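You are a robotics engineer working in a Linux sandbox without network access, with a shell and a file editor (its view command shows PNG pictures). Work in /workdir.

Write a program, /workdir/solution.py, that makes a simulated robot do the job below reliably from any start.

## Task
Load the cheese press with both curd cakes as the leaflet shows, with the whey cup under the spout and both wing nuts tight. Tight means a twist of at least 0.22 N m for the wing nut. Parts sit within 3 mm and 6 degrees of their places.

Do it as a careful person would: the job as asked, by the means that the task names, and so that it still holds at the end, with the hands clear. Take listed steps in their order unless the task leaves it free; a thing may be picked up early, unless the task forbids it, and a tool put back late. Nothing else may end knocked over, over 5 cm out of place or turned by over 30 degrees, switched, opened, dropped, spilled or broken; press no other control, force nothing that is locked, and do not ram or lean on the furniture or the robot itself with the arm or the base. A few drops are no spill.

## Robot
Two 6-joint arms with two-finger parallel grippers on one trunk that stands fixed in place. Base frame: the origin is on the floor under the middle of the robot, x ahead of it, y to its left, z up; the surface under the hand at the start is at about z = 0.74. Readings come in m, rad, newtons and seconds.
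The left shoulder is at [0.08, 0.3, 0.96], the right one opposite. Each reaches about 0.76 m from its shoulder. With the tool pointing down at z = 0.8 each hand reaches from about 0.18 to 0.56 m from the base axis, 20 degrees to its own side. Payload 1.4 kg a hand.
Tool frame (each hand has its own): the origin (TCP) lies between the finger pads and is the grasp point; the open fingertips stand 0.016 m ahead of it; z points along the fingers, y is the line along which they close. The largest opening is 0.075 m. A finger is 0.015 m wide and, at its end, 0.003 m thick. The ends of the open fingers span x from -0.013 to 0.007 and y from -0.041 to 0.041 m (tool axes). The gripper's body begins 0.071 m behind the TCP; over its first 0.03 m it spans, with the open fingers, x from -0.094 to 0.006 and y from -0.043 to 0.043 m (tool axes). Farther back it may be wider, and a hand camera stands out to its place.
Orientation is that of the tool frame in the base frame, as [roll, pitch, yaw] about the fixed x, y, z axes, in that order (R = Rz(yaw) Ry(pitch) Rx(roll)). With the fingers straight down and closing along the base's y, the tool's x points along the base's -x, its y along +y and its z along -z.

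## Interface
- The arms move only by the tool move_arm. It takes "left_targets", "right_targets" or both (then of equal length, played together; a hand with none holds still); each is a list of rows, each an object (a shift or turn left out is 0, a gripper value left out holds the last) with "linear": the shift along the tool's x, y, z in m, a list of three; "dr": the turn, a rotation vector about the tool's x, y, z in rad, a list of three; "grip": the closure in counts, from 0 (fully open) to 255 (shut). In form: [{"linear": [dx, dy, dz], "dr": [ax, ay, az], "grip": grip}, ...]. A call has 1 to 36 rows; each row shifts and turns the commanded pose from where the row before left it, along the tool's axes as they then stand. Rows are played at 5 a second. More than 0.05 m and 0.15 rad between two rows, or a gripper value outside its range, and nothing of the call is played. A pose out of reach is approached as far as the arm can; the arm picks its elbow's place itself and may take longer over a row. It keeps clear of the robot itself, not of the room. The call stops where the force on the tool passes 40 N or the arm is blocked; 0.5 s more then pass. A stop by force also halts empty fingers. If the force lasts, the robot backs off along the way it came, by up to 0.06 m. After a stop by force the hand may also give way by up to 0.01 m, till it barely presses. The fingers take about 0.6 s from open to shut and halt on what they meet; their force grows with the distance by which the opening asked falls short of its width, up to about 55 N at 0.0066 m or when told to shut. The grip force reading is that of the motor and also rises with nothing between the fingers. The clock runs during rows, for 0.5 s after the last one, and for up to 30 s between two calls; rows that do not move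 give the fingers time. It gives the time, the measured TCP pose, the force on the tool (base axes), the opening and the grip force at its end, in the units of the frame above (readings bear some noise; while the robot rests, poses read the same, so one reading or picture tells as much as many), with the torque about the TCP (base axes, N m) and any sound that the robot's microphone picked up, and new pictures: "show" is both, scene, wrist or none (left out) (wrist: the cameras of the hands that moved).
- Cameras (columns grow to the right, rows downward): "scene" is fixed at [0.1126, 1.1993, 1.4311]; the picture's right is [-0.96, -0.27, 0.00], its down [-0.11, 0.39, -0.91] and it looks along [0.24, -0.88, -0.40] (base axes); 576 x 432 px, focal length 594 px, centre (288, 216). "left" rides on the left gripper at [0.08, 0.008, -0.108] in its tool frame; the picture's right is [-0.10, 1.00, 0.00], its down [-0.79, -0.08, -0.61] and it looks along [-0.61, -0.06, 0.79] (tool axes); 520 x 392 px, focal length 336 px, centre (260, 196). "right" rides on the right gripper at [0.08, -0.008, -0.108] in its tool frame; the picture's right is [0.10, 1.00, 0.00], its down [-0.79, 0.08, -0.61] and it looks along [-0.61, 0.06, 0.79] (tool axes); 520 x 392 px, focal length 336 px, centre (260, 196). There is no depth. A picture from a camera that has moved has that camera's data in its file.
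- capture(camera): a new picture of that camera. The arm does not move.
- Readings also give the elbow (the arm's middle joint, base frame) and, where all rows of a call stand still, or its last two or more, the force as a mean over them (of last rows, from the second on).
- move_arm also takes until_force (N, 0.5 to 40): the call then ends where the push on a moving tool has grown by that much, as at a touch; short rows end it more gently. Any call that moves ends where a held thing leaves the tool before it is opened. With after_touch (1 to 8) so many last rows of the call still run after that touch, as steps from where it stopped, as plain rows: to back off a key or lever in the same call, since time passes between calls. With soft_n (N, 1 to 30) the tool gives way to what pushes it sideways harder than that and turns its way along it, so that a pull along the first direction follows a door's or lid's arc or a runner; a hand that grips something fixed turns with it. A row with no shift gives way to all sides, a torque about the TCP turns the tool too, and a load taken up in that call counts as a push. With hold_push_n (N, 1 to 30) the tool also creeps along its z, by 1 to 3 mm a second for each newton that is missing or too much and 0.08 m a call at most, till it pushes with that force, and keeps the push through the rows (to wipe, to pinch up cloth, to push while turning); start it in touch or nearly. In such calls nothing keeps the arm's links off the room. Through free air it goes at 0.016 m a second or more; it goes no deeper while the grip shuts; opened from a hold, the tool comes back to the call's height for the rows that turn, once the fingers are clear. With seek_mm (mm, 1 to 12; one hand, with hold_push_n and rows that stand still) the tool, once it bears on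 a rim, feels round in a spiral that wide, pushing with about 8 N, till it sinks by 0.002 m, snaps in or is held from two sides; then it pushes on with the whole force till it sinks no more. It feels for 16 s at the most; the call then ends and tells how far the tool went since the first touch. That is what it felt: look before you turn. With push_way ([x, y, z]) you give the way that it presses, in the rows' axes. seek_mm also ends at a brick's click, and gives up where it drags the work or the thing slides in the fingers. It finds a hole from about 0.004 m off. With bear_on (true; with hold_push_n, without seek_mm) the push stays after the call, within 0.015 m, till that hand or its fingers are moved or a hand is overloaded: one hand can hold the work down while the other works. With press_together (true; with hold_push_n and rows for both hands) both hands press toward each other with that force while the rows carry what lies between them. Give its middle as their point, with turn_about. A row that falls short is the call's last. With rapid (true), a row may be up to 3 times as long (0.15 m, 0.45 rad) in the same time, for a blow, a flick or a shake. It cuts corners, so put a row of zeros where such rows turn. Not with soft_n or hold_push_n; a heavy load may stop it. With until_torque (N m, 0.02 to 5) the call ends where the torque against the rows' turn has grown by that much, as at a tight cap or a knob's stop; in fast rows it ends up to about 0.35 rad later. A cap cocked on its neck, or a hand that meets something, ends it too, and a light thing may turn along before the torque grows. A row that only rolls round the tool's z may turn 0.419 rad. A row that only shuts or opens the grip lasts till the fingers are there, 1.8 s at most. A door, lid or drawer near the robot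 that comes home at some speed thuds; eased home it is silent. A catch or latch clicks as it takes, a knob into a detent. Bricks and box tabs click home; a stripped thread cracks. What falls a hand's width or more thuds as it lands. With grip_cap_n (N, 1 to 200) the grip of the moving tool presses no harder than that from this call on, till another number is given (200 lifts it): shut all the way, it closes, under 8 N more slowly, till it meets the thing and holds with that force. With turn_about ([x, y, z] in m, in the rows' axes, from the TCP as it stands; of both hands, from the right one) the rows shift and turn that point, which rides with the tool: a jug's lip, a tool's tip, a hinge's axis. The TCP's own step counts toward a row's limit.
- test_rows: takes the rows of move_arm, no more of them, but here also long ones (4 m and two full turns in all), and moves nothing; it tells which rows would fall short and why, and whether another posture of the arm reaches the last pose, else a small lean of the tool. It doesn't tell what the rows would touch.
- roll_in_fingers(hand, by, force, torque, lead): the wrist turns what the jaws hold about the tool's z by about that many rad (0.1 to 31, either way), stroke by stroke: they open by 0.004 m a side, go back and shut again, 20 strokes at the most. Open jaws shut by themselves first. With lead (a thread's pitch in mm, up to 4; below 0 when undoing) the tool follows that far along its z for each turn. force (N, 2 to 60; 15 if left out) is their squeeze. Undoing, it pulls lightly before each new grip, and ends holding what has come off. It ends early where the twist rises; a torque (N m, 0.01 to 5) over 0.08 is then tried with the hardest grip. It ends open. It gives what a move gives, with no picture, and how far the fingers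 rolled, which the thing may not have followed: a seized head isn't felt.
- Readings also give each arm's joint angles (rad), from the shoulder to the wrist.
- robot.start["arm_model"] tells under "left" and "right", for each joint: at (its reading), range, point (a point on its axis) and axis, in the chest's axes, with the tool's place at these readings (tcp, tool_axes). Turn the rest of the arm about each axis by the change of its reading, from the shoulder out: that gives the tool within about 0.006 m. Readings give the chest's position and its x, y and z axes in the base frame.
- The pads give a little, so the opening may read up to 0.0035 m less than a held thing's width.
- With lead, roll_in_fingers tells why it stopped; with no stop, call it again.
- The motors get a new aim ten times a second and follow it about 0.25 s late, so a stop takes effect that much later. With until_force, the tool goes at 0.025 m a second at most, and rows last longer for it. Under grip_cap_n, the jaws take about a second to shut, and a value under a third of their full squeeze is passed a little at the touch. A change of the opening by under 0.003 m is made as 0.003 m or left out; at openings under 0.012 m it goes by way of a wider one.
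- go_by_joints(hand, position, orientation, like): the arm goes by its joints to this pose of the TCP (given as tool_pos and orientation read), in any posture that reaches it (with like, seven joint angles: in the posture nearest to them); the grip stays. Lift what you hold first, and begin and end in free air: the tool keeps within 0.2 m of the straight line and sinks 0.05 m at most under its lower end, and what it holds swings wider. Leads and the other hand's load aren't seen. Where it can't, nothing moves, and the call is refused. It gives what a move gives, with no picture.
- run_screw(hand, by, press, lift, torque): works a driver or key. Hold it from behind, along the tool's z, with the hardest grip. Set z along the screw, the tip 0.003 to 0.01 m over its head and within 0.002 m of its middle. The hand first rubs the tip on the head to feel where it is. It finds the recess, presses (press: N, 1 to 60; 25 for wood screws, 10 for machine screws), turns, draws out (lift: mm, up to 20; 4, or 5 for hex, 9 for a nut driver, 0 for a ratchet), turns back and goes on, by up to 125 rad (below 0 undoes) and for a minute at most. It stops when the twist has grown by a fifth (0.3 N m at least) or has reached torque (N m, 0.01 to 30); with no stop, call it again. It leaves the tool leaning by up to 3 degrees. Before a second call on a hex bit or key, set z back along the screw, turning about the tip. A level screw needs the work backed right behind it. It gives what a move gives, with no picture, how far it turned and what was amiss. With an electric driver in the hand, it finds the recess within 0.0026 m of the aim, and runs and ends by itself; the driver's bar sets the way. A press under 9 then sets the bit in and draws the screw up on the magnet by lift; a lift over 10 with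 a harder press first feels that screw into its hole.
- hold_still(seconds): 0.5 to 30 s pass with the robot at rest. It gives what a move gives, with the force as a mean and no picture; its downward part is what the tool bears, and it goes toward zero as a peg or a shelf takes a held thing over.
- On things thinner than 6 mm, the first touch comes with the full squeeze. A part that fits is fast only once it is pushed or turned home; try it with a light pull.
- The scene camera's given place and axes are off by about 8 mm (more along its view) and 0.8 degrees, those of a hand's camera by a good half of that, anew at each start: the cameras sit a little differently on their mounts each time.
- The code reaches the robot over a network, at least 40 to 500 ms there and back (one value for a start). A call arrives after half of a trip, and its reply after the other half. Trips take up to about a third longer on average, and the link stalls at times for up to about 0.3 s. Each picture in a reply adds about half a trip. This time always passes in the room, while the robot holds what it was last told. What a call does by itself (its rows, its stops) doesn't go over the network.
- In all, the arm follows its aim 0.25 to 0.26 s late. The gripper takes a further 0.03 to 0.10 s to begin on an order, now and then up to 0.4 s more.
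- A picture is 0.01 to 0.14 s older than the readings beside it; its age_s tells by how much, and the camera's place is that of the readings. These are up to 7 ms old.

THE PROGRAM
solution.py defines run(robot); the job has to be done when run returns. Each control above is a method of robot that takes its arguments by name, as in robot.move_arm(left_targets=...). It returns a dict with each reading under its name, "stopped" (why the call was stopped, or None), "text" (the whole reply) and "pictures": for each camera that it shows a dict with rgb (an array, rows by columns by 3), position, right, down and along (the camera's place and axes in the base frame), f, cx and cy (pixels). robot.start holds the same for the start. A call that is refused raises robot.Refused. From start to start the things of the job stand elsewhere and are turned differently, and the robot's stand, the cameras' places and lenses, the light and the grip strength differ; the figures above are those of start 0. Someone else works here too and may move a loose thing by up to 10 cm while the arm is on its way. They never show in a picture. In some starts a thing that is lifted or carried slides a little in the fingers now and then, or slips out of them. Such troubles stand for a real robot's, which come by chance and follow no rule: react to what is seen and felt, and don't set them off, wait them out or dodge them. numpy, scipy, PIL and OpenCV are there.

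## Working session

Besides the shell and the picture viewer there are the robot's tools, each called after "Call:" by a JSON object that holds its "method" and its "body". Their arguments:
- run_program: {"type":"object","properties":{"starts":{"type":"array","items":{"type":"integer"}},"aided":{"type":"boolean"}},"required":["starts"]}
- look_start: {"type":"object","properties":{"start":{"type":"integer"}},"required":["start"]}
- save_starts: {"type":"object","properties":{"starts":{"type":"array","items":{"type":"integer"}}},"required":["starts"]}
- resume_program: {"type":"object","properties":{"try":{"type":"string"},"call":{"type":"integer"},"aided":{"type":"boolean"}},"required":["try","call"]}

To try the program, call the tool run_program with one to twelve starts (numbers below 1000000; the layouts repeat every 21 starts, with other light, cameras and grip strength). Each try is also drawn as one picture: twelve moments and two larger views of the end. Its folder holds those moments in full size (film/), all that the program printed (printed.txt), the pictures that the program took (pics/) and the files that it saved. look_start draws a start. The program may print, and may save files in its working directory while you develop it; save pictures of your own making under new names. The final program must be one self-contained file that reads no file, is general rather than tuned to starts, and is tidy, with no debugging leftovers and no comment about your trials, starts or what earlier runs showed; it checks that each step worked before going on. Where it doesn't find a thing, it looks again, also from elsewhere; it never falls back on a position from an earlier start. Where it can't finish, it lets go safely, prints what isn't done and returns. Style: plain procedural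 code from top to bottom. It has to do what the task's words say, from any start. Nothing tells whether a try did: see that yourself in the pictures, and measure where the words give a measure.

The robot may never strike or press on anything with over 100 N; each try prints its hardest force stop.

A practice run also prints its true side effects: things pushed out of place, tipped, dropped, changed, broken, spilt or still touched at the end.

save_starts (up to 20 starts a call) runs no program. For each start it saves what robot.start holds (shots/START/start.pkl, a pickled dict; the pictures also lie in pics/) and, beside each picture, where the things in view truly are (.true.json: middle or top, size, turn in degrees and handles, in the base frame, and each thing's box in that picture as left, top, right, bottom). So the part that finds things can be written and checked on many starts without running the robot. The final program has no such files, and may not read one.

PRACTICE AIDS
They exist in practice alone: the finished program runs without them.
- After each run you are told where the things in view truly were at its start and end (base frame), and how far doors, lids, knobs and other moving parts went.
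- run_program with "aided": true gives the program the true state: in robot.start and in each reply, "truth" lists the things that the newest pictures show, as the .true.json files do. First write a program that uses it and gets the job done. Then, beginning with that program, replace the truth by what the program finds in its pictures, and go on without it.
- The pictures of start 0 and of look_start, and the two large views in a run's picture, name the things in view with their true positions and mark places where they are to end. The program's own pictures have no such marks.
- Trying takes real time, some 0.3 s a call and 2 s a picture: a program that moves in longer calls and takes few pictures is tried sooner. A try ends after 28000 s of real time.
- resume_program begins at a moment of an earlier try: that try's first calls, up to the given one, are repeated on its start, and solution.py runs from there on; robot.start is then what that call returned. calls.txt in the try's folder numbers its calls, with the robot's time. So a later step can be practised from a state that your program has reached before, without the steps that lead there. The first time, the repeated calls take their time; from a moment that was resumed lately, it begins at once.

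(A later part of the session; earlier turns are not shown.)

Call:
{"method": "run_program", "body": {"starts": [200,201,202,203,204,205,206,207], "aided": true}}

```text
start 200: the program ran to its end; ended at 306 s after 127 calls; force stops 0; side effects: none; picture: runs/041_start200/film.png
truly, at the start (base frame, m): whey pan middle [0.574, 0.299, 0.749], turned -98.0 degrees; cheese mould middle [0.325, 0.207, 0.775], turned -101.0 degrees; curd cake middle [0.36, -0.122, 0.774], turned -72.0 degrees; wooden follower middle [0.622, -0.152, 0.767], turned -124.0 degrees; cheese mould middle [0.421, 0.257, 0.775], turned -77.0 degrees; curd cake middle [0.385, -0.202, 0.774], turned -72.0 degrees; wooden follower middle [0.525, -0.268, 0.767], turned -64.0 degrees; pressure bar middle [0.479, -0.384, 0.748], turned -5.0 degrees; whey cup middle [0.406, 0.395, 0.762], turned -98.0 degrees; wing nut middle [0.425, -0.47, 0.751], turned -75.0 degrees; wing nut middle [0.48, -0.482, 0.751], turned -114.0 degrees; curd board middle [0.373, -0.162, 0.746], turned -72.0 degrees
truly, at the end (base frame, m): whey pan middle [0.574, 0.299, 0.749], turned -98.0 degrees; cheese mould middle [0.325, 0.207, 0.775], turned -101.0 degrees; curd cake middle [0.36, -0.122, 0.774], turned -72.0 degrees; wooden follower middle [0.622, -0.152, 0.767], turned -124.0 degrees; cheese mould middle [0.421, 0.257, 0.775], turned -77.0 degrees; curd cake middle [0.385, -0.202, 0.774], turned -72.0 degrees; wooden follower middle [0.528, -0.268, 0.767], turned -61.0 degrees; pressure bar middle [0.479, -0.385, 0.748], turned -5.0 degrees; whey cup middle [0.406, 0.395, 0.762], turned -98.0 degrees; wing nut middle [0.538, -0.1, 0.943], turned -60.0 degrees; wing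 nut middle [0.517, -0.35, 0.749], turned -104.0 degrees; curd board middle [0.373, -0.162, 0.746], turned -72.0 degrees
[62 t=149 w=169] DROP nut est [ 503.9 -316.9  870.7] yaw -68.3 tilt 1.1 | true [ 514. -313.  870.] yaw -66.0 tilt 1
Mishap: test drop.
Mishap: the nut is not where it was.
[89 t=214 w=241] DROP nut est [ 478.9 -354.8  833.8] yaw 59.8 tilt 49.1 | true [ 489. -351.  834.] yaw -119.0 tilt 49
Mishap: test drop.
[125 t=296 w=324] ALL DONE

start 201: the program ran to its end; ended at 234 s after 110 calls; force stops 0; side effects: none; picture: runs/041_start201/film.png
truly, at the start (base frame, m): whey pan middle [0.592, 0.277, 0.749], turned -73.0 degrees; cheese mould middle [0.35, 0.266, 0.775], turned -94.0 degrees; curd cake middle [0.335, -0.125, 0.774], turned -58.0 degrees; wooden follower middle [0.538, -0.162, 0.767], turned -104.0 degrees; cheese mould middle [0.446, 0.267, 0.775], turned -114.0 degrees; curd cake middle [0.381, -0.196, 0.774], turned -58.0 degrees; wooden follower middle [0.547, -0.267, 0.767], turned -104.0 degrees; pressure bar middle [0.591, -0.398, 0.748], turned 0.0 degrees; whey cup middle [0.529, 0.465, 0.762], turned -106.0 degrees; wing nut middle [0.419, -0.484, 0.751], turned -65.0 degrees; wing nut middle [0.469, -0.472, 0.751], turned -107.0 degrees; curd board middle [0.358, -0.16, 0.746], turned -58.0 degrees; press leaflet middle [0.736, -0.125, 0.873], turned -99.0 degrees
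truly, at the end (base frame, m): whey pan middle [0.592, 0.277, 0.749], turned -73.0 degrees; cheese mould middle [0.35, 0.266, 0.775], turned -94.0 degrees; curd cake middle [0.335, -0.125, 0.774], turned -58.0 degrees; wooden follower middle [0.538, -0.162, 0.767], turned -104.0 degrees; cheese mould middle [0.446, 0.267, 0.775], turned -114.0 degrees; curd cake middle [0.381, -0.196, 0.774], turned -58.0 degrees; wooden follower middle [0.547, -0.267, 0.767], turned -104.0 degrees; pressure bar middle [0.591, -0.398, 0.748], turned 0.0 degrees; whey cup middle [0.529, 0.465, 0.762], turned -106.0 degrees; wing nut middle [0.538, -0.1, 0.943], turned -60.0 degrees; wing nut middle [0.469, -0.472, 0.751], turned -107.0 degrees; curd board middle [0.358, -0.16, 0.746], turned -58.0 degrees; press leaflet middle [0.736, -0.125, 0.873], turned -99.0 degrees
[60 t=128 w=169] DROP nut est [ 457.9 -270.4  899.7] yaw -61.3 tilt 2.5 | true [ 463. -270.  899.] yaw -61.0 tilt 2
Mishap: test drop.
[77 t=165 w=210] DROP nut est [ 500.5 -201.5  867. ] yaw -56.3 tilt 0.7 | true [ 503. -201.  866.] yaw -55.0 tilt 0
Mishap: test drop.
[108 t=226 w=283] ALL DONE

start 202: the program ran to its end; ended at 362 s after 147 calls; force stops 0; side effects: none; picture: runs/041_start202/film.png
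truly, at the start (base frame, m): whey pan middle [0.656, 0.293, 0.749], turned -103.0 degrees; cheese mould middle [0.352, 0.222, 0.775], turned -67.0 degrees; curd cake middle [0.377, -0.18, 0.774], turned -113.0 degrees; wooden follower middle [0.543, -0.188, 0.767], turned -103.0 degrees; cheese mould middle [0.487, 0.24, 0.775], turned -62.0 degrees; curd cake middle [0.345, -0.257, 0.774], turned -113.0 degrees; wooden follower middle [0.601, -0.285, 0.767], turned -63.0 degrees; pressure bar middle [0.51, -0.392, 0.748], turned -8.0 degrees; whey cup middle [0.515, 0.479, 0.762], turned -89.0 degrees; wing nut middle [0.368, -0.5, 0.751], turned -106.0 degrees; wing nut middle [0.543, -0.482, 0.751], turned -53.0 degrees; curd board middle [0.361, -0.219, 0.746], turned -113.0 degrees; press leaflet middle [0.764, -0.045, 0.873], turned -86.0 degrees
truly, at the end (base frame, m): whey pan middle [0.656, 0.293, 0.749], turned -103.0 degrees; cheese mould middle [0.352, 0.222, 0.775], turned -67.0 degrees; curd cake middle [0.377, -0.18, 0.774], turned -113.0 degrees; wooden follower middle [0.543, -0.188, 0.767], turned -103.0 degrees; cheese mould middle [0.487, 0.24, 0.775], turned -62.0 degrees; curd cake middle [0.345, -0.257, 0.774], turned -113.0 degrees; wooden follower middle [0.601, -0.285, 0.767], turned -63.0 degrees; pressure bar middle [0.51, -0.392, 0.748], turned -8.0 degrees; whey cup middle [0.515, 0.479, 0.762], turned -89.0 degrees; wing nut middle [0.538, -0.1, 0.943], turned -60.0 degrees; wing nut middle [0.498, -0.44, 0.751], turned -61.0 degrees; curd board middle [0.361, -0.219, 0.746], turned -113.0 degrees
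Mishap: the nut is not where it was.
[79 t=192 w=284] DROP nut est [ 484.8 -387.7  896.2] yaw 91.6 tilt 60.6 | true [ 495. -385.  896.] yaw -88.0 tilt 61
Mishap: test drop.
[106 t=281 w=395] DROP nut est [ 498.9 -247.8  889.4] yaw 109.8 tilt 0.3 | true [ 506. -246.  889.] yaw -69.0 tilt 0
Mishap: test drop.
[145 t=353 w=478] ALL DONE

start 203: the program ran to its end; ended at 324 s after 142 calls; force stops 0; side effects: none; picture: runs/041_start203/film.png
truly, at the start (base frame, m): whey pan middle [0.63, 0.269, 0.749], turned -71.0 degrees; cheese mould middle [0.49, 0.312, 0.775], turned -107.0 degrees; curd cake middle [0.42, -0.209, 0.774], turned -80.0 degrees; wooden follower middle [0.677, -0.227, 0.767], turned -97.0 degrees; cheese mould middle [0.475, 0.188, 0.775], turned -98.0 degrees; curd cake middle [0.434, -0.292, 0.774], turned -80.0 degrees; wooden follower middle [0.543, -0.3, 0.767], turned -84.0 degrees; pressure bar middle [0.57, -0.392, 0.748], turned 5.0 degrees; whey cup middle [0.459, 0.396, 0.762], turned -71.0 degrees; wing nut middle [0.367, -0.471, 0.751], turned -54.0 degrees; wing nut middle [0.465, -0.469, 0.751], turned -52.0 degrees; curd board middle [0.427, -0.25, 0.746], turned -80.0 degrees
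truly, at the end (base frame, m): whey pan middle [0.63, 0.269, 0.749], turned -71.0 degrees; cheese mould middle [0.49, 0.312, 0.775], turned -107.0 degrees; curd cake middle [0.42, -0.209, 0.774], turned -80.0 degrees; wooden follower middle [0.677, -0.227, 0.767], turned -97.0 degrees; cheese mould middle [0.475, 0.188, 0.775], turned -98.0 degrees; curd cake middle [0.434, -0.292, 0.774], turned -80.0 degrees; wooden follower middle [0.542, -0.3, 0.767], turned -84.0 degrees; pressure bar middle [0.57, -0.392, 0.748], turned 5.0 degrees; whey cup middle [0.459, 0.396, 0.762], turned -71.0 degrees; wing nut middle [0.367, -0.471, 0.751], turned -54.0 degrees; wing nut middle [0.588, -0.1, 0.943], turned -60.0 degrees; curd board middle [0.427, -0.25, 0.746], turned -80.0 degrees
[63 t=133 w=170] DROP nut est [ 572.4 -289.6  929.6] yaw -65.5 tilt 49.8 | true [ 561. -288.  930.] yaw -65.0 tilt 51
Mishap: test drop.
[140 t=314 w=420] ALL DONE

start 204: the program ran to its end; ended at 173 s after 71 calls; force stops 0; side effects: none; picture: runs/041_start204/film.png
truly, at the start (base frame, m): whey pan middle [0.568, 0.263, 0.749], turned -80.0 degrees; cheese mould middle [0.386, 0.345, 0.775], turned -116.0 degrees; curd cake middle [0.366, -0.144, 0.774], turned -94.0 degrees; wooden follower middle [0.489, -0.173, 0.767], turned -53.0 degrees; cheese mould middle [0.428, 0.226, 0.775], turned -118.0 degrees; curd cake middle [0.36, -0.228, 0.774], turned -94.0 degrees; wooden follower middle [0.486, -0.269, 0.767], turned -66.0 degrees; pressure bar middle [0.588, -0.399, 0.748], turned 2.0 degrees; whey cup middle [0.528, 0.456, 0.762], turned -116.0 degrees; wing nut middle [0.424, -0.474, 0.751], turned -52.0 degrees; wing nut middle [0.609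, -0.507, 0.751], turned -87.0 degrees; curd board middle [0.363, -0.186, 0.746], turned -94.0 degrees
truly, at the end (base frame, m): whey pan middle [0.568, 0.263, 0.749], turned -80.0 degrees; cheese mould middle [0.386, 0.345, 0.775], turned -116.0 degrees; curd cake middle [0.366, -0.144, 0.774], turned -94.0 degrees; wooden follower middle [0.489, -0.173, 0.767], turned -53.0 degrees; cheese mould middle [0.428, 0.226, 0.775], turned -118.0 degrees; curd cake middle [0.36, -0.228, 0.774], turned -94.0 degrees; wooden follower middle [0.486, -0.269, 0.767], turned -66.0 degrees; pressure bar middle [0.588, -0.399, 0.748], turned 2.0 degrees; whey cup middle [0.528, 0.456, 0.762], turned -116.0 degrees; wing nut middle [0.478, -0.44, 0.749], turned -98.0 degrees; wing nut middle [0.609, -0.507, 0.751], turned -87.0 degrees; curd board middle [0.363, -0.186, 0.746], turned -94.0 degrees
Mishap: the right arm stopped in row 6 (right hand): the held thing left the tool; the commanded pose is now the measured one.
/workdir/dev/dv.py:89: RuntimeWarning: invalid value encountered in arccos
  return '%s %s %.1f w%d l%d h%d'%(p.thing.kind,p.arm.name[0],p.cost,p.way.width*1e3,round(np.degrees(np.arccos(-a[2,2]))),round(np.degrees(np.arctan2(a[1,2],a[0,2]))))
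[71 t=172 w=259] CRASH ValueError('cannot convert float NaN to integer') ['insist:2304', 'load:2244', 'fetch:2221', 'g:81', '<lambda>:104', 'desc:89']

start 205: the program ran to its end; ended at 738 s after 300 calls; force stops 0; side effects: none; picture: runs/041_start205/film.png
truly, at the start (base frame, m): whey pan middle [0.566, 0.279, 0.749], turned -83.0 degrees; cheese mould middle [0.401, 0.34, 0.775], turned -74.0 degrees; curd cake middle [0.445, -0.23, 0.774], turned -93.0 degrees; wooden follower middle [0.633, -0.238, 0.767], turned -91.0 degrees; cheese mould middle [0.392, 0.229, 0.775], turned -78.0 degrees; curd cake middle [0.44, -0.314, 0.774], turned -93.0 degrees; wooden follower middle [0.556, -0.195, 0.767], turned -109.0 degrees; pressure bar middle [0.532, -0.395, 0.748], turned 0.0 degrees; whey cup middle [0.518, 0.462, 0.762], turned -122.0 degrees; wing nut middle [0.317, -0.375, 0.751], turned -56.0 degrees; wing nut middle [0.609, -0.457, 0.751], turned -74.0 degrees; curd board middle [0.442, -0.272, 0.746], turned -93.0 degrees
truly, at the end (base frame, m): whey pan middle [0.566, 0.279, 0.749], turned -83.0 degrees; cheese mould middle [0.401, 0.34, 0.775], turned -74.0 degrees; curd cake middle [0.445, -0.23, 0.774], turned -93.0 degrees; wooden follower middle [0.633, -0.238, 0.767], turned -91.0 degrees; cheese mould middle [0.392, 0.229, 0.775], turned -78.0 degrees; curd cake middle [0.44, -0.314, 0.774], turned -93.0 degrees; wooden follower middle [0.556, -0.195, 0.767], turned -109.0 degrees; pressure bar middle [0.532, -0.395, 0.748], turned 0.0 degrees; wing nut middle [0.317, -0.375, 0.751], turned -56.0 degrees; wing nut middle [0.538, -0.1, 0.943], turned -40.0 degrees; curd board middle [0.442, -0.272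, 0.746], turned -93.0 degrees
[63 t=135 w=170] DROP nut est [ 622.3 -291.8  961.3] yaw -67.0 tilt 53.2 | true [ 629. -287.  960.] yaw -68.0 tilt 53
Mishap: test drop.
Mishap: the nut is not where it was.
[142 t=329 w=432] DROP nut est [444.9 -48.5 898. ] yaw 134.8 tilt 52.3 | true [451. -45. 899.] yaw -45.0 tilt 53
Mishap: test drop.
Mishap: the fingers missed the nut.
Mishap: the fingers missed the nut.
Mishap: the fingers missed the nut.
Mishap: the nut is not where it was.
[298 t=728 w=945] ALL DONE

start 206: the program ran to its end; ended at 731 s after 264 calls; force stops 0; side effects: none; picture: runs/041_start206/film.png
truly, at the start (base frame, m): whey pan middle [0.563, 0.232, 0.749], turned -103.0 degrees; cheese mould middle [0.325, 0.234, 0.775], turned -106.0 degrees; curd cake middle [0.352, -0.133, 0.774], turned -60.0 degrees; wooden follower middle [0.605, -0.237, 0.767], turned -89.0 degrees; cheese mould middle [0.425, 0.226, 0.775], turned -119.0 degrees; curd cake middle [0.394, -0.206, 0.774], turned -60.0 degrees; wooden follower middle [0.517, -0.222, 0.767], turned -88.0 degrees; pressure bar middle [0.591, -0.39, 0.748], turned -3.0 degrees; whey cup middle [0.357, 0.328, 0.762], turned -70.0 degrees; wing nut middle [0.405, -0.449, 0.751], turned -62.0 degrees; wing nut middle [0.491, -0.469, 0.751], turned -119.0 degrees; curd board middle [0.373, -0.169, 0.746], turned -60.0 degrees
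truly, at the end (base frame, m): whey pan middle [0.563, 0.232, 0.749], turned -103.0 degrees; cheese mould middle [0.325, 0.234, 0.775], turned -106.0 degrees; curd cake middle [0.351, -0.135, 0.774], turned -59.0 degrees; wooden follower middle [0.605, -0.237, 0.767], turned -89.0 degrees; cheese mould middle [0.425, 0.226, 0.775], turned -119.0 degrees; curd cake middle [0.394, -0.206, 0.774], turned -60.0 degrees; wooden follower middle [0.517, -0.222, 0.767], turned -88.0 degrees; pressure bar middle [0.591, -0.39, 0.748], turned -3.0 degrees; whey cup middle [0.357, 0.328, 0.762], turned -70.0 degrees; wing nut middle [0.538, -0.1, 0.943], turned -59.0 degrees; curd board middle [0.373, -0.169, 0.746], turned -60.0 degrees
[62 t=132 w=169] DROP nut est [ 512.  -278.3  935.2] yaw -60.2 tilt 56.1 | true [ 512. -274.  935.] yaw -59.0 tilt 57
Mishap: test drop.
Mishap: the fingers missed the nut.
[162 t=391 w=498] DROP nut est [456.7 -52.1 911.1] yaw -31.1 tilt 54.8 | true [455. -49. 911.] yaw -32.0 tilt 54
Mishap: test drop.
Mishap: the nut is not where it was.
[262 t=722 w=958] ALL DONE

start 207: the program ran to its end; ended at 716 s after 136 calls; force stops 0; side effects: none; picture: runs/041_start207/film.png
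truly, at the start (base frame, m): whey pan middle [0.562, 0.335, 0.749], turned -96.0 degrees; cheese mould middle [0.419, 0.346, 0.775], turned -83.0 degrees; curd cake middle [0.365, -0.124, 0.774], turned -92.0 degrees; wooden follower middle [0.597, -0.17, 0.767], turned -107.0 degrees; cheese mould middle [0.358, 0.24, 0.775], turned -70.0 degrees; curd cake middle [0.362, -0.208, 0.774], turned -92.0 degrees; wooden follower middle [0.502, -0.185, 0.767], turned -83.0 degrees; pressure bar middle [0.544, -0.33, 0.748], turned -4.0 degrees; whey cup middle [0.485, 0.521, 0.762], turned -92.0 degrees; wing nut middle [0.37, -0.314, 0.751], turned -78.0 degrees; wing nut middle [0.525, -0.424, 0.751], turned -117.0 degrees; curd board middle [0.363, -0.166, 0.746], turned -92.0 degrees; press leaflet middle [0.798, 0.176, 0.873], turned -76.0 degrees
truly, at the end (base frame, m): whey pan middle [0.562, 0.335, 0.749], turned -96.0 degrees; cheese mould middle [0.419, 0.346, 0.775], turned -83.0 degrees; curd cake middle [0.365, -0.124, 0.774], turned -92.0 degrees; wooden follower middle [0.597, -0.17, 0.767], turned -107.0 degrees; cheese mould middle [0.358, 0.24, 0.775], turned -70.0 degrees; curd cake middle [0.362, -0.208, 0.774], turned -92.0 degrees; wooden follower middle [0.502, -0.185, 0.767], turned -83.0 degrees; pressure bar middle [0.544, -0.331, 0.748], turned -4.0 degrees; whey cup middle [0.485, 0.521, 0.762], turned -92.0 degrees; wing nut middle [0.37, -0.314, 0.751], turned -78.0 degrees; wing nut middle [0.66, -0.058, 0.749], turned -119.0 degrees; curd board middle [0.363, -0.166, 0.746], turned -92.0 degrees
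[59 t=116 w=155] DROP nut est [ 565.7 -289.6  851.8] yaw 85.9 tilt 0.4 | true [ 561. -292.  852.] yaw -97.0 tilt 1
Mishap: test drop.
[80 t=159 w=199] DROP nut est [ 568.2 -144.6  913.1] yaw 63.6 tilt 64.3 | true [ 564. -146.  914.] yaw -115.0 tilt 64
Mishap: test drop.
Mishap: there is no way to take the nut.
Mishap: there is no way to take the nut.
Mishap: there is no way to take the nut.
Mishap: there is no way to take the nut.
Mishap: there is no way to take the nut.
Mishap: there is no way to take the nut.
Mishap: there is no way to take the nut.
Mishap: there is no way to take the nut.
Mishap: there is no way to take the nut.
Mishap: there is no way to take the nut.
Mishap: there is no way to take the nut.
Mishap: there is no way to take the nut.
Mishap: there is no way to take the nut.
[135 t=682 w=1994] NOT DONE the right nut
```

```bash
cd /workdir; cp -r dev/src dev/src_v9; sed -i 's/np.arccos(-a\[2,2\])/np.arccos(np.clip(-a[2,2],-1,1))/' dev/dv.py; grep -n "arccos\|arcsin\|acos\|asin" dev/press.py dev/dv.py; cat dev/src/10_head.py dev/src/90_job.py
```

```text
dev/press.py:83:    return np.arccos(np.clip(pose[..., 2, 2], -1, 1))
dev/press.py:188:        spread = np.arccos(np.clip((radius + out / (up + 1e-9) * (eye[2] - z)) / away, -1, 1))
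dev/press.py:2065:    now = (heading_of(arm), np.arccos(-tool_of(arm)[2, 2]))
dev/press.py:2140:        turn = heading_of(arm) + np.arcsin(min(arm.opening / 0.046, 1)) - wings
dev/dv.py:89:    return '%s %s %.1f w%d l%d h%d'%(p.thing.kind,p.arm.name[0],p.cost,p.way.width*1e3,round(np.degrees(np.arccos(np.clip(-a[2,2],-1,1)))),round(np.degrees(np.arctan2(a[1,2],a[0,2]))))
"""Load the cheese press: cup, pan, moulds, cakes, followers, bar and wing nuts.

The hand cameras do all the measuring.  The edges of simple solid models are fitted to each
picture, and one Kalman filter keeps the places of the parts together with the errors of the
arms and of the camera mounts.  Units are metres, radians and newtons.
"""
import heapq
from contextlib import suppress

import cv2
import numpy as np
from numpy.linalg import inv, norm
from scipy.spatial import ConvexHull
from scipy.spatial.distance import cdist
from scipy.spatial.transform import Rotation

TABLE = 0.74
OPEN = 0.075
JOINTS = [0, 1, 3, 4, 5, 6]
UP = np.array([0.0, 0.0, 1.0])


class Record:
    """Named values."""

    def __init__(self, **values):
        vars(self).update(values)


class Trouble(Exception):
    """A step that did not work."""


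class Slipped(Trouble):
    """What the hand held has left it."""


class Missing(Trouble):
    """A part that a search of the whole table did not show."""


world = Record()


# ---------------------------------------------------------------- rigid motions

def frame(position=(0, 0, 0), turn=(0, 0, 0)):
    pose = np.eye(4)
    pose[:3, :3] = Rotation.from_rotvec(turn).as_matrix()
    pose[:3, 3] = position
    return pose


def upright(x, y, z, yaw=0.0):
    return frame((x, y, z), (0, 0, yaw))


def leaning(position, heading, lean, spin=0.0):
    """Tool pose whose fingers lean from straight down toward the heading."""
    return (frame(position, (0, 0, heading)) @ frame(turn=(0, np.pi - lean, 0))
            @ frame(turn=(0, 0, spin)))


def shifted(pose, by):
    pose = np.array(pose)
    pose[..., :3, 3] += by
    return pose


def carry(pose, points):
    return points @ np.swapaxes(pose[..., :3, :3], -1, -2) + pose[..., None, :3, 3]


def turn_of(matrix):
    return Rotation.from_matrix(matrix[..., :3, :3]).as_rotvec()


def yaw_of(pose):
    return np.arctan2(pose[1, 0], pose[0, 0])


def tilt_of(pose):
    return np.arccos(np.clip(pose[..., 2, 2], -1, 1))


def wrapped(angle, period=2 * np.pi):
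    return (angle + period / 2) % period - period / 2


def unit(vectors):
    return vectors / np.maximum(norm(vectors, axis=-1, keepdims=True), 1e-12)


def cross_matrix(v):
    return np.cross(np.eye(3), v)


def adjoint(pose):
    rot = pose[:3, :3]
    return np.block([[rot, cross_matrix(pose[:3, 3]) @ rot], [np.zeros((3, 3)), rot]])


# ---------------------------------------------------------------- the job

SYMMETRY = dict(pan=(0,), bar=(0, np.pi), nut=(0, np.pi))
AWKWARD = 9.0


def make_way(thing, plan_for, limit):
    """Move a thing, or else a neighbour, to a place where a plan for it opens up that costs less than a limit."""
    for mover in sorted(loose_things(), key=lambda other: norm((other.pose - thing.pose)[:2, 3]))[:4]:
        stood, turns = mover.pose, SYMMETRY.get(mover.kind, ANY)
        for place in free_places(mover):
            move = cheapest([plan_move(arm, mover, place, 0.02, turns) for arm in world.arms])
            mover.pose = place
            helps = move.cost < AWKWARD and plan_for(thing).cost < limit
            mover.pose = stood
            if helps:
                take(move)
                return set_down(mover, place @ upright(0, 0, 0, best_turn(mover, place, 0.02, turns)))


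def has_fallen(thing):
    return tilt_of(thing.pose) > 0.15 or thing.pose[2, 3] > TABLE + 0.02 or distance(PRESS, on_press(thing)[None, :3, 3]) < 0.008


def fetch(kind, plan_for):
    """Take the part of a kind that is easiest to bring to its place, but first one that has fallen."""
    parts = [thing for thing in loose_things() if thing.kind == kind]
    plan = cheapest([plan_for(thing) for thing in list(filter(has_fallen, parts)) or parts])
    thing = plan.thing
    for _ in range(4):
        if plan.cost > AWKWARD and has_fallen(thing):
            if plan_pick_up(thing).cost > 4 * AWKWARD:
                make_way(thing, plan_pick_up, 3 * AWKWARD)
            take(plan_pick_up(thing))
            set_down(thing, resting_pose(thing))
            plan = plan_for(thing)
    if plan.cost > AWKWARD:
        make_way(thing, plan_for, AWKWARD)
        plan = plan_for(thing)
    take(plan)
    return plan


def note_seated(kind):
    """Count as done the parts of a kind that are seen to sit in their seats."""
    for side, seat in open_seats(kind).items():
        for thing in loose_things():
            if thing.kind == kind and sits_in(thing, seat):
                world.placed[kind, side], thing.done = thing, True


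def load(kind, side):
    note_seated(kind)
    seat = open_seats(kind).get(side)
    if seat:
        goal, arms = over_seat(seat, seat.lowest), [arm for arm in world.arms if arm.side != -seat.rod]
        plan = fetch(kind, lambda part: cheapest([plan_move(arm, part, goal, seat.rise, seat.turns) for arm in arms]))
        put(plan.thing, seat)
        note_seated(kind)


def load_bar():
    bar = all_of('bar')[0]
    if not bar.holder:
        pass_bar(fetch('bar', lambda part: cheapest([plan_bar(part, arm) for arm in world.arms])))
    thread_bar(bar)
    bar.done = True


STEPS = [('finding the parts', find_parts), ('the cup', load, 'cup', 0), ('the pan', load, 'pan', 0),
         ('the right mould', load, 'mould', -1), ('the left mould', load, 'mould', 1),
         ('the left cake', load, 'cake', 1), ('the right cake', load, 'cake', -1),
         ('the left follower', load, 'follower', 1), ('the right follower', load, 'follower', -1),
         ('the bar', load_bar), ('the right nut', load, 'nut', -1), ('the left nut', load, 'nut', 1),
         ('tightening the nuts', tighten_nuts)]


def still_holds(arm):
    """Feel whether a hand has its part; one that is gone counts as lost."""
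    thing = arm.held
    if thing and not shut(arm, arm.way):
        hand_over(thing, None)
        reset_thing(thing, upright(*thing.pose[:2, 3], TABLE, yaw_of(thing.pose)), STANDING)
        thing.lost, thing.unsure = True, thing.kind in HOLLOW
    return arm.held is not None


def empty_hands(keep_bar):
    """After a mishap: open and draw back, note what has dropped, and put down what is still held."""
    for arm in sorted(world.arms, key=lambda arm: arm.held is not None):
        if still_holds(arm):
            thing = arm.held
            rise(arm, 0.045)
            view = look(arm, thing)
            if not thing.share:
                search_fingers(view, thing)
            if not (keep_bar and arm.way.width == FLAT.width):
                rest(other_than(arm))
                set_down(thing, resting_pose(thing))
        elif clearance(tool_of(arm)[None], moving_skin(arm), scenery(None))[0] < 0.02:
            set_grip(arm, max(arm.opening, 0.06))
            with suppress(Trouble):
                draw_back(arm)


def insist(step, *arguments):
    """Do a step; after a mishap, sort things out and do it again.  Tells whether it got done."""
    mishaps = 0
    while mishaps < 15:
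        try:
            if mishaps:
                empty_hands(step is load_bar)
            for thing in 2 * world.things:
                if thing.lost and step is not withdraw:
                    find_again(thing)
                    check_ends(thing)
            step(*arguments)
            return True
        except (Trouble, world.robot.Refused) as trouble:
            print(f'Mishap: {trouble}.')
            mishaps += 5 if isinstance(trouble, Missing) else 1
    return False


def withdraw():
    empty_hands(False)
    for arm in world.arms:
        rest(arm)


def begin(robot):
    world.robot, world.reading, world.cov = robot, robot.start, np.zeros((0, 0))
    world.things, world.press, world.placed = [], None, {}
    world.arms = [make_arm('left', 1), make_arm('right', -1)]
    correct(np.zeros(len(world.cov)))
    take_reading(robot.start)


def run(robot):
    begin(robot)
    steps = list(STEPS)
    while steps and insist(*steps[0][1:]):
        steps.pop(0)
    insist(withdraw)
    print('Not done: ' + ', '.join(step[0] for step in steps) + '.' if steps else 'The press is loaded and both nuts are tight.')
```

```bash
cd /workdir; cat dev/src/80_handle.py
```

```text
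# ---------------------------------------------------------------- taking and putting

LEVEL = (1, 1, 0.5, 0.025, 0.025, 0.002)
SQUARE = (1, 1, 0.5, 0.04, 0.04, 0.06)
GRIPPED = np.array([0.0004, 0.001, 0.0004, 0.008, 0.02, 0.008])
RELEASED = np.array([0.0008, 0.0008, 0.0015, 0.02, 0.02, 0.01])
ASKEW = np.array([0.002, 0.002, 0.002, 0.05, 0.05, 0.03])
ASIDE = np.array([step * axis for step in (0, 1, -1, 2, -2) for axis in np.eye(3)[:2]])


def loose_things():
    return [thing for thing in world.things if thing.kind in HOLDS and not thing.done and not thing.holder]


def shut(arm, way):
    """Shut the fingers, on soft food only to a set opening; tells whether they press on something."""
    set_grip(arm, way.width - way.squeeze if way.squeeze else 0, way.force)
    return arm.opening > 0.6 * way.width and (world.reading[arm.name + '_grasp_force'] > 0.8 or not way.squeeze)


def shut_on(arm, thing, way):
    if way.squeeze:
        set_grip(arm, way.width - 0.001, way.force)
    if not shut(arm, way) or abs(arm.opening - way.width + max(way.squeeze, 0.001)) > way.doubt:
        loosen(thing, TUMBLED)
        thing.lost = True
        raise Trouble(f'the fingers missed the {thing.kind}')
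    hand_over(thing, arm)
    arm.way = way if arm.opening < way.width + 0.004 else Record(**{**vars(way), 'width': arm.opening})
    refresh_drive(arm, slice(3, 4), 0)
    thing.pose = shifted(thing.pose, (0, -carry(thing.pose, way.point[None])[0, 1], 0))
    loosen(thing, GRIPPED, inv(thing.pose))
    if way.squeeze:
        thing.shape = squeezed(thing.shape, thing.pose[1, :3], arm.opening / way.width)


def sinking(arm, pose):
    """How a pose that rides on the tool, and the joints, move for each metre that the shoulder alone lowers it."""
    tool, rates = chain(arm, joints_of(arm))
    rate = rates[:3, 1] + np.cross(rates[3:, 1], pose[:3, 3] - tool[:3, 3])
    return rate / -rate[2], np.eye(6)[1] / -rate[2]


def way_out(arm, pose):
    """The straight way to a pose higher up or, where that is out of reach, as long a lift by the shoulder."""
    try:
        return straight(arm, pose)
    except Trouble:
        return [joints_of(arm) - sinking(arm, tool_of(arm))[1] * norm((pose - tool_of(arm))[:3, 3])]


def rise(arm, by):
    """Lift straight up, also under a load that is heavier than thought."""
    goal = shifted(tool_of(arm), by * UP)
    for _ in range(4):
        follow(arm, way_out(arm, goal), 0.012)
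        if (goal - tool_of(arm))[2, 3] < 0.005:
            return
    raise Trouble(f'the {arm.name} arm does not come up')


def draw_back(arm, by=BACK):
    follow(arm, way_out(arm, backed(tool_of(arm), by)), 0.012, free=False)


def take(plan):
    """Close in on a thing in steps, measuring it at each, and lift it."""
    arm, thing = plan.arm, plan.thing
    if np.isinf(plan.cost):
        thing.lost = True
        raise Trouble(f'there is no way to take the {thing.kind}')
    rest(other_than(arm))
    set_grip(arm, plan.way.opening)
    grip = thing.pose @ plan.grip
    thing.tried.append(grip)
    travel(arm, reachable(arm, [shifted(backed(grip, back), up * UP) for back in (0.10, 0.07, BACK) for up in (0.04, 0.02, 0)]))
    view = sight(arm, thing)
    for other in loose_things():
        if other.share == 0 and norm((other.pose - grip)[:2, 3]) < 0.25:
            spot(other, [view], 0.12, 0.72)
    travel(arm, backed(thing.pose @ plan.grip, BACK))
    sight(arm, thing)
    if np.isinf(grip_costs(arm, thing, thing.pose, plan.grip[None], 0.025, plan.way.opening, 0.002)[0]):
        raise Trouble(f'there is no room to take the {thing.kind} that way')
    follow(arm, straight(arm, shifted(thing.pose @ plan.grip, 0.004 * UP)), 0.012)
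    sight(arm, thing)
    goal, weights = thing.pose @ plan.grip @ frame(PAD), (1, 1, 1, 0.04, 0.04, 0.04)
    settle(arm, goal, frame(PAD), 0.001, weights, 5)
    if plan.way.shy:
        set_grip(arm, plan.way.width + 0.007)
        gap = carry(goal @ frame(-PAD), hand_skin(arm.opening))[:, 2].min() - carry(thing.pose, thing.shape.skin)[:, 2].min()
        settle(arm, shifted(goal, -min(gap + 0.001, 0.009) * UP), frame(PAD), 0.001, weights, 3, free=False)
    shut_on(arm, thing, plan.way)
    thing.source, thing.tried = place_of(thing)[:3, 3], []
    rise(arm, 0.025)
    sight(arm, thing)


def let_go(arm, height):
    """Open the fingers round a thing that then stands at this height, and draw them back."""
    thing = arm.held
    set_grip(arm, arm.way.width + 0.010)
    hand_over(thing, None)
    loosen(thing, RELEASED)
    thing.pose = shifted(thing.pose, (height - thing.pose[2, 3]) * UP)
    draw_back(arm)


def set_down(thing, place):
    arm = thing.holder
    travel(arm, shifted(place, 0.02 * UP) @ inv(thing.pose))
    look(arm)
    settle(arm, shifted(place, 0.01 * UP), thing.pose, 0.002, LEVEL, 2)
    follow(arm, straight(arm, shifted(place, -0.002 * UP) @ inv(thing.pose)), 0.004, free=False)
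    let_go(arm, place[2, 3])
    thing.source = place[:3, 3]
    if tilt_of(place) > TIPS_BACK:
        loosen(thing, TUMBLED)
    elif tilt_of(place) > 0.02:
        reset_thing(thing, upright(*thing.pose[:2, 3], TABLE, yaw_of(thing.pose)), STANDING)
    look(arm, thing)
    thing.lost = not thing.share
    if thing.lost:
        find_again(thing)
    check_ends(thing)


def rod_frame(side, height, yaw=0.0):
    return world.press.pose @ upright(0, side * ROD_Y, height, yaw)


def watch_rod(arm, side):
    """Hold the camera near the top of a rod, if the other hand leaves room for it."""
    top = rod_frame(side, ROD_TOP)[:3, 3]
    poses = [leaning(top + (-away * np.cos(heading), -away * np.sin(heading), 0.05), heading, lean)
             for aways in ((0.06, 0.09, 0.12), (0.16, 0.2)) for heading in -arm.side * np.radians([70, 60, 50, 40])
             for lean in (0.6, 0.75) for away in aways]
    travel(arm, reachable(arm, poses + [around_shoulder(arm, *REST)]))


def seat_in(base, place, mouth, until, within, play=0.002, tilt=0.09, front=0.0, turns=ANY, rod=0):
    """A seat by its place on a base.  Its mouth is so high, a part is let go so high, has to be
    lined up within so much and may show so much play and tilt.  It may have to come in from
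    the front, or go over a rod, which the other hand's camera then watches."""
    return Record(base=base, place=place, mouth=mouth, until=until, within=within, play=play, tilt=tilt, front=front,
                  turns=turns, rod=rod, lowest=max(until, 0), rise=mouth - max(until, 0) + 0.015)


def open_seats(kind):
    """The empty seats for a kind of part, by their side of the press."""
    press, placed, seats = world.press, world.placed, {}
    if kind == 'cup':
        seats[0] = seat_in(press, (CUP_X, 0, PLATE), 0.0065, -0.004, 0.0006)
    if kind == 'pan':
        seats[0] = seat_in(press, (0, 0, BED), 0.008, -0.004, 0.0007, play=0.0007, tilt=0.04, front=0.065, turns=(0,))
    for side in SIDES:
        if kind == 'mould' and ('pan', 0) in placed:
            seats[side] = seat_in(placed['pan', 0], (0, side * MOULD_Y, 0.004), 0.004, -0.004, 0.0006, play=0.001, tilt=0.055)
        if kind == 'cake' and ('mould', side) in placed:
            seats[side] = seat_in(placed['mould', side], (0, 0, 0.0035), 0.0665, 0.0405, 0.001, play=0.004)
        if kind == 'follower' and ('cake', side) in placed:
            seats[side] = seat_in(placed['mould', side], (0, 0, 0.049), 0.021, 0.001, 0.0008)
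        if kind == 'nut':
            seats[side] = seat_in(press, (0, side * ROD_Y, THREAD_START), ROD_TOP - THREAD_START, -0.004, 0.0005,
                                  tilt=0.2, turns=ANY[::2], rod=side)
    return {side: seat for side, seat in seats.items() if (kind, side) not in placed}


def over_seat(seat, height, turn=0.0):
    return upright(*carry(seat.base.pose, seat.place + height * UP[None])[0], yaw_of(seat.base.pose) + turn)


def line_up(thing, seat, turn, aside):
    """Hold a thing just over the mouth of its seat."""
    arm, weights = thing.holder, SQUARE if len(seat.turns) == 1 else LEVEL
    for _ in range(5):
        if seat.rod:
            look(other_than(arm), thing)
        sight(arm, thing, seat.base)
        goal = shifted(over_seat(seat, seat.mouth, turn), aside - 0.0025 * sinking(arm, place_of(thing))[0])
        if settle(arm, goal, thing.pose, seat.within, weights, 0) and norm((place_of(thing) - goal)[:2, 3]) < 1.3 * seat.within:
            return
        settle(arm, goal, thing.pose, 0.8 * seat.within, weights, 4)


def sits_in(thing, seat):
    miss = inv(over_seat(seat, 0)) @ thing.pose
    turned = abs(yaw_of(miss)) if len(seat.turns) == 1 else 0
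    near = max(norm(miss[:2, 3]), abs(miss[2, 3])) < 0.003 + seat.play
    return near and tilt_of(miss) < seat.tilt and turned < 0.09 and not thing.lost


def check_seat(arm, thing, seat):
    """Make sure that a thing sits where it belongs, if need be from other sides."""
    look(arm, thing, seat.base)
    for aside in (0, 0.4, -0.4):
        if not thing.share or not sits_in(thing, seat):
            loosen(thing, ASKEW * (abs(aside) + 0.2))
            travel(arm, overlook(arm, thing.pose[:3, 3] + thing.shape.high[2] * UP, aside, 0.2))
            look(arm, thing, seat.base)
    thing.lost, thing.source = not thing.share, thing.pose[:3, 3]
    check_ends(thing)
    if not sits_in(thing, seat):
        raise Trouble(f'the {thing.kind} does not sit in its place')


def sink(thing, seat, turn, aside):
    """Lower a lined-up thing, into a deep seat first only a little; tells whether it went in."""
    arm = thing.holder

    def height():
        return (place_of(thing) - over_seat(seat, 0))[2, 3]

    deep = [(seat.mouth - 0.007, seat.mouth - 0.003), (seat.until, seat.mouth - 0.012)]
    for depth, enough in deep if seat.mouth - seat.lowest > 0.012 else [(seat.until, seat.mouth / 2)]:
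        start = min(height(), seat.mouth - 0.002)
        entered = joints_of(arm) + sinking(arm, place_of(thing))[1] * (height() - start)
        depths = np.linspace(start, depth, int(abs(start - depth) / 0.012) + 2)[1:]
        path = through(arm, [shifted(over_seat(seat, level, turn), aside) @ inv(thing.pose) for level in depths], entered)
        follow(arm, [entered, *path], 0.004, free=False)
        look(arm)
        if height() > enough:
            rise(arm, max(seat.mouth + 0.006 - height(), 0.008))
            return False
    return True


def put(thing, seat):
    """Lower a held thing into its seat and let go."""
    arm = thing.holder
    turn = best_turn(thing, over_seat(seat, seat.lowest), seat.rise, seat.turns)

    def at(height, short=0.0):
        return over_seat(seat, height, turn) @ frame((-short, 0, 0))

    travel(arm, at(seat.mouth + 0.015, seat.front) @ inv(thing.pose))
    if seat.front:
        sight(arm, thing, seat.base)
        settle(arm, at(seat.mouth + 0.015, seat.front), thing.pose, 0.002, SQUARE, 3)
        follow(arm, straight(arm, at(seat.mouth + 0.012) @ inv(thing.pose)), 0.012)
    if seat.rod:
        watch_rod(other_than(arm), seat.rod)
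    for aside in 1.5 * seat.within * ASIDE:
        line_up(thing, seat, turn, aside)
        if sink(thing, seat, turn, aside):
            let_go(arm, at(0)[2, 3])
            return check_seat(arm, thing, seat)
    raise Trouble(f'the {thing.kind} does not go into its seat')
```

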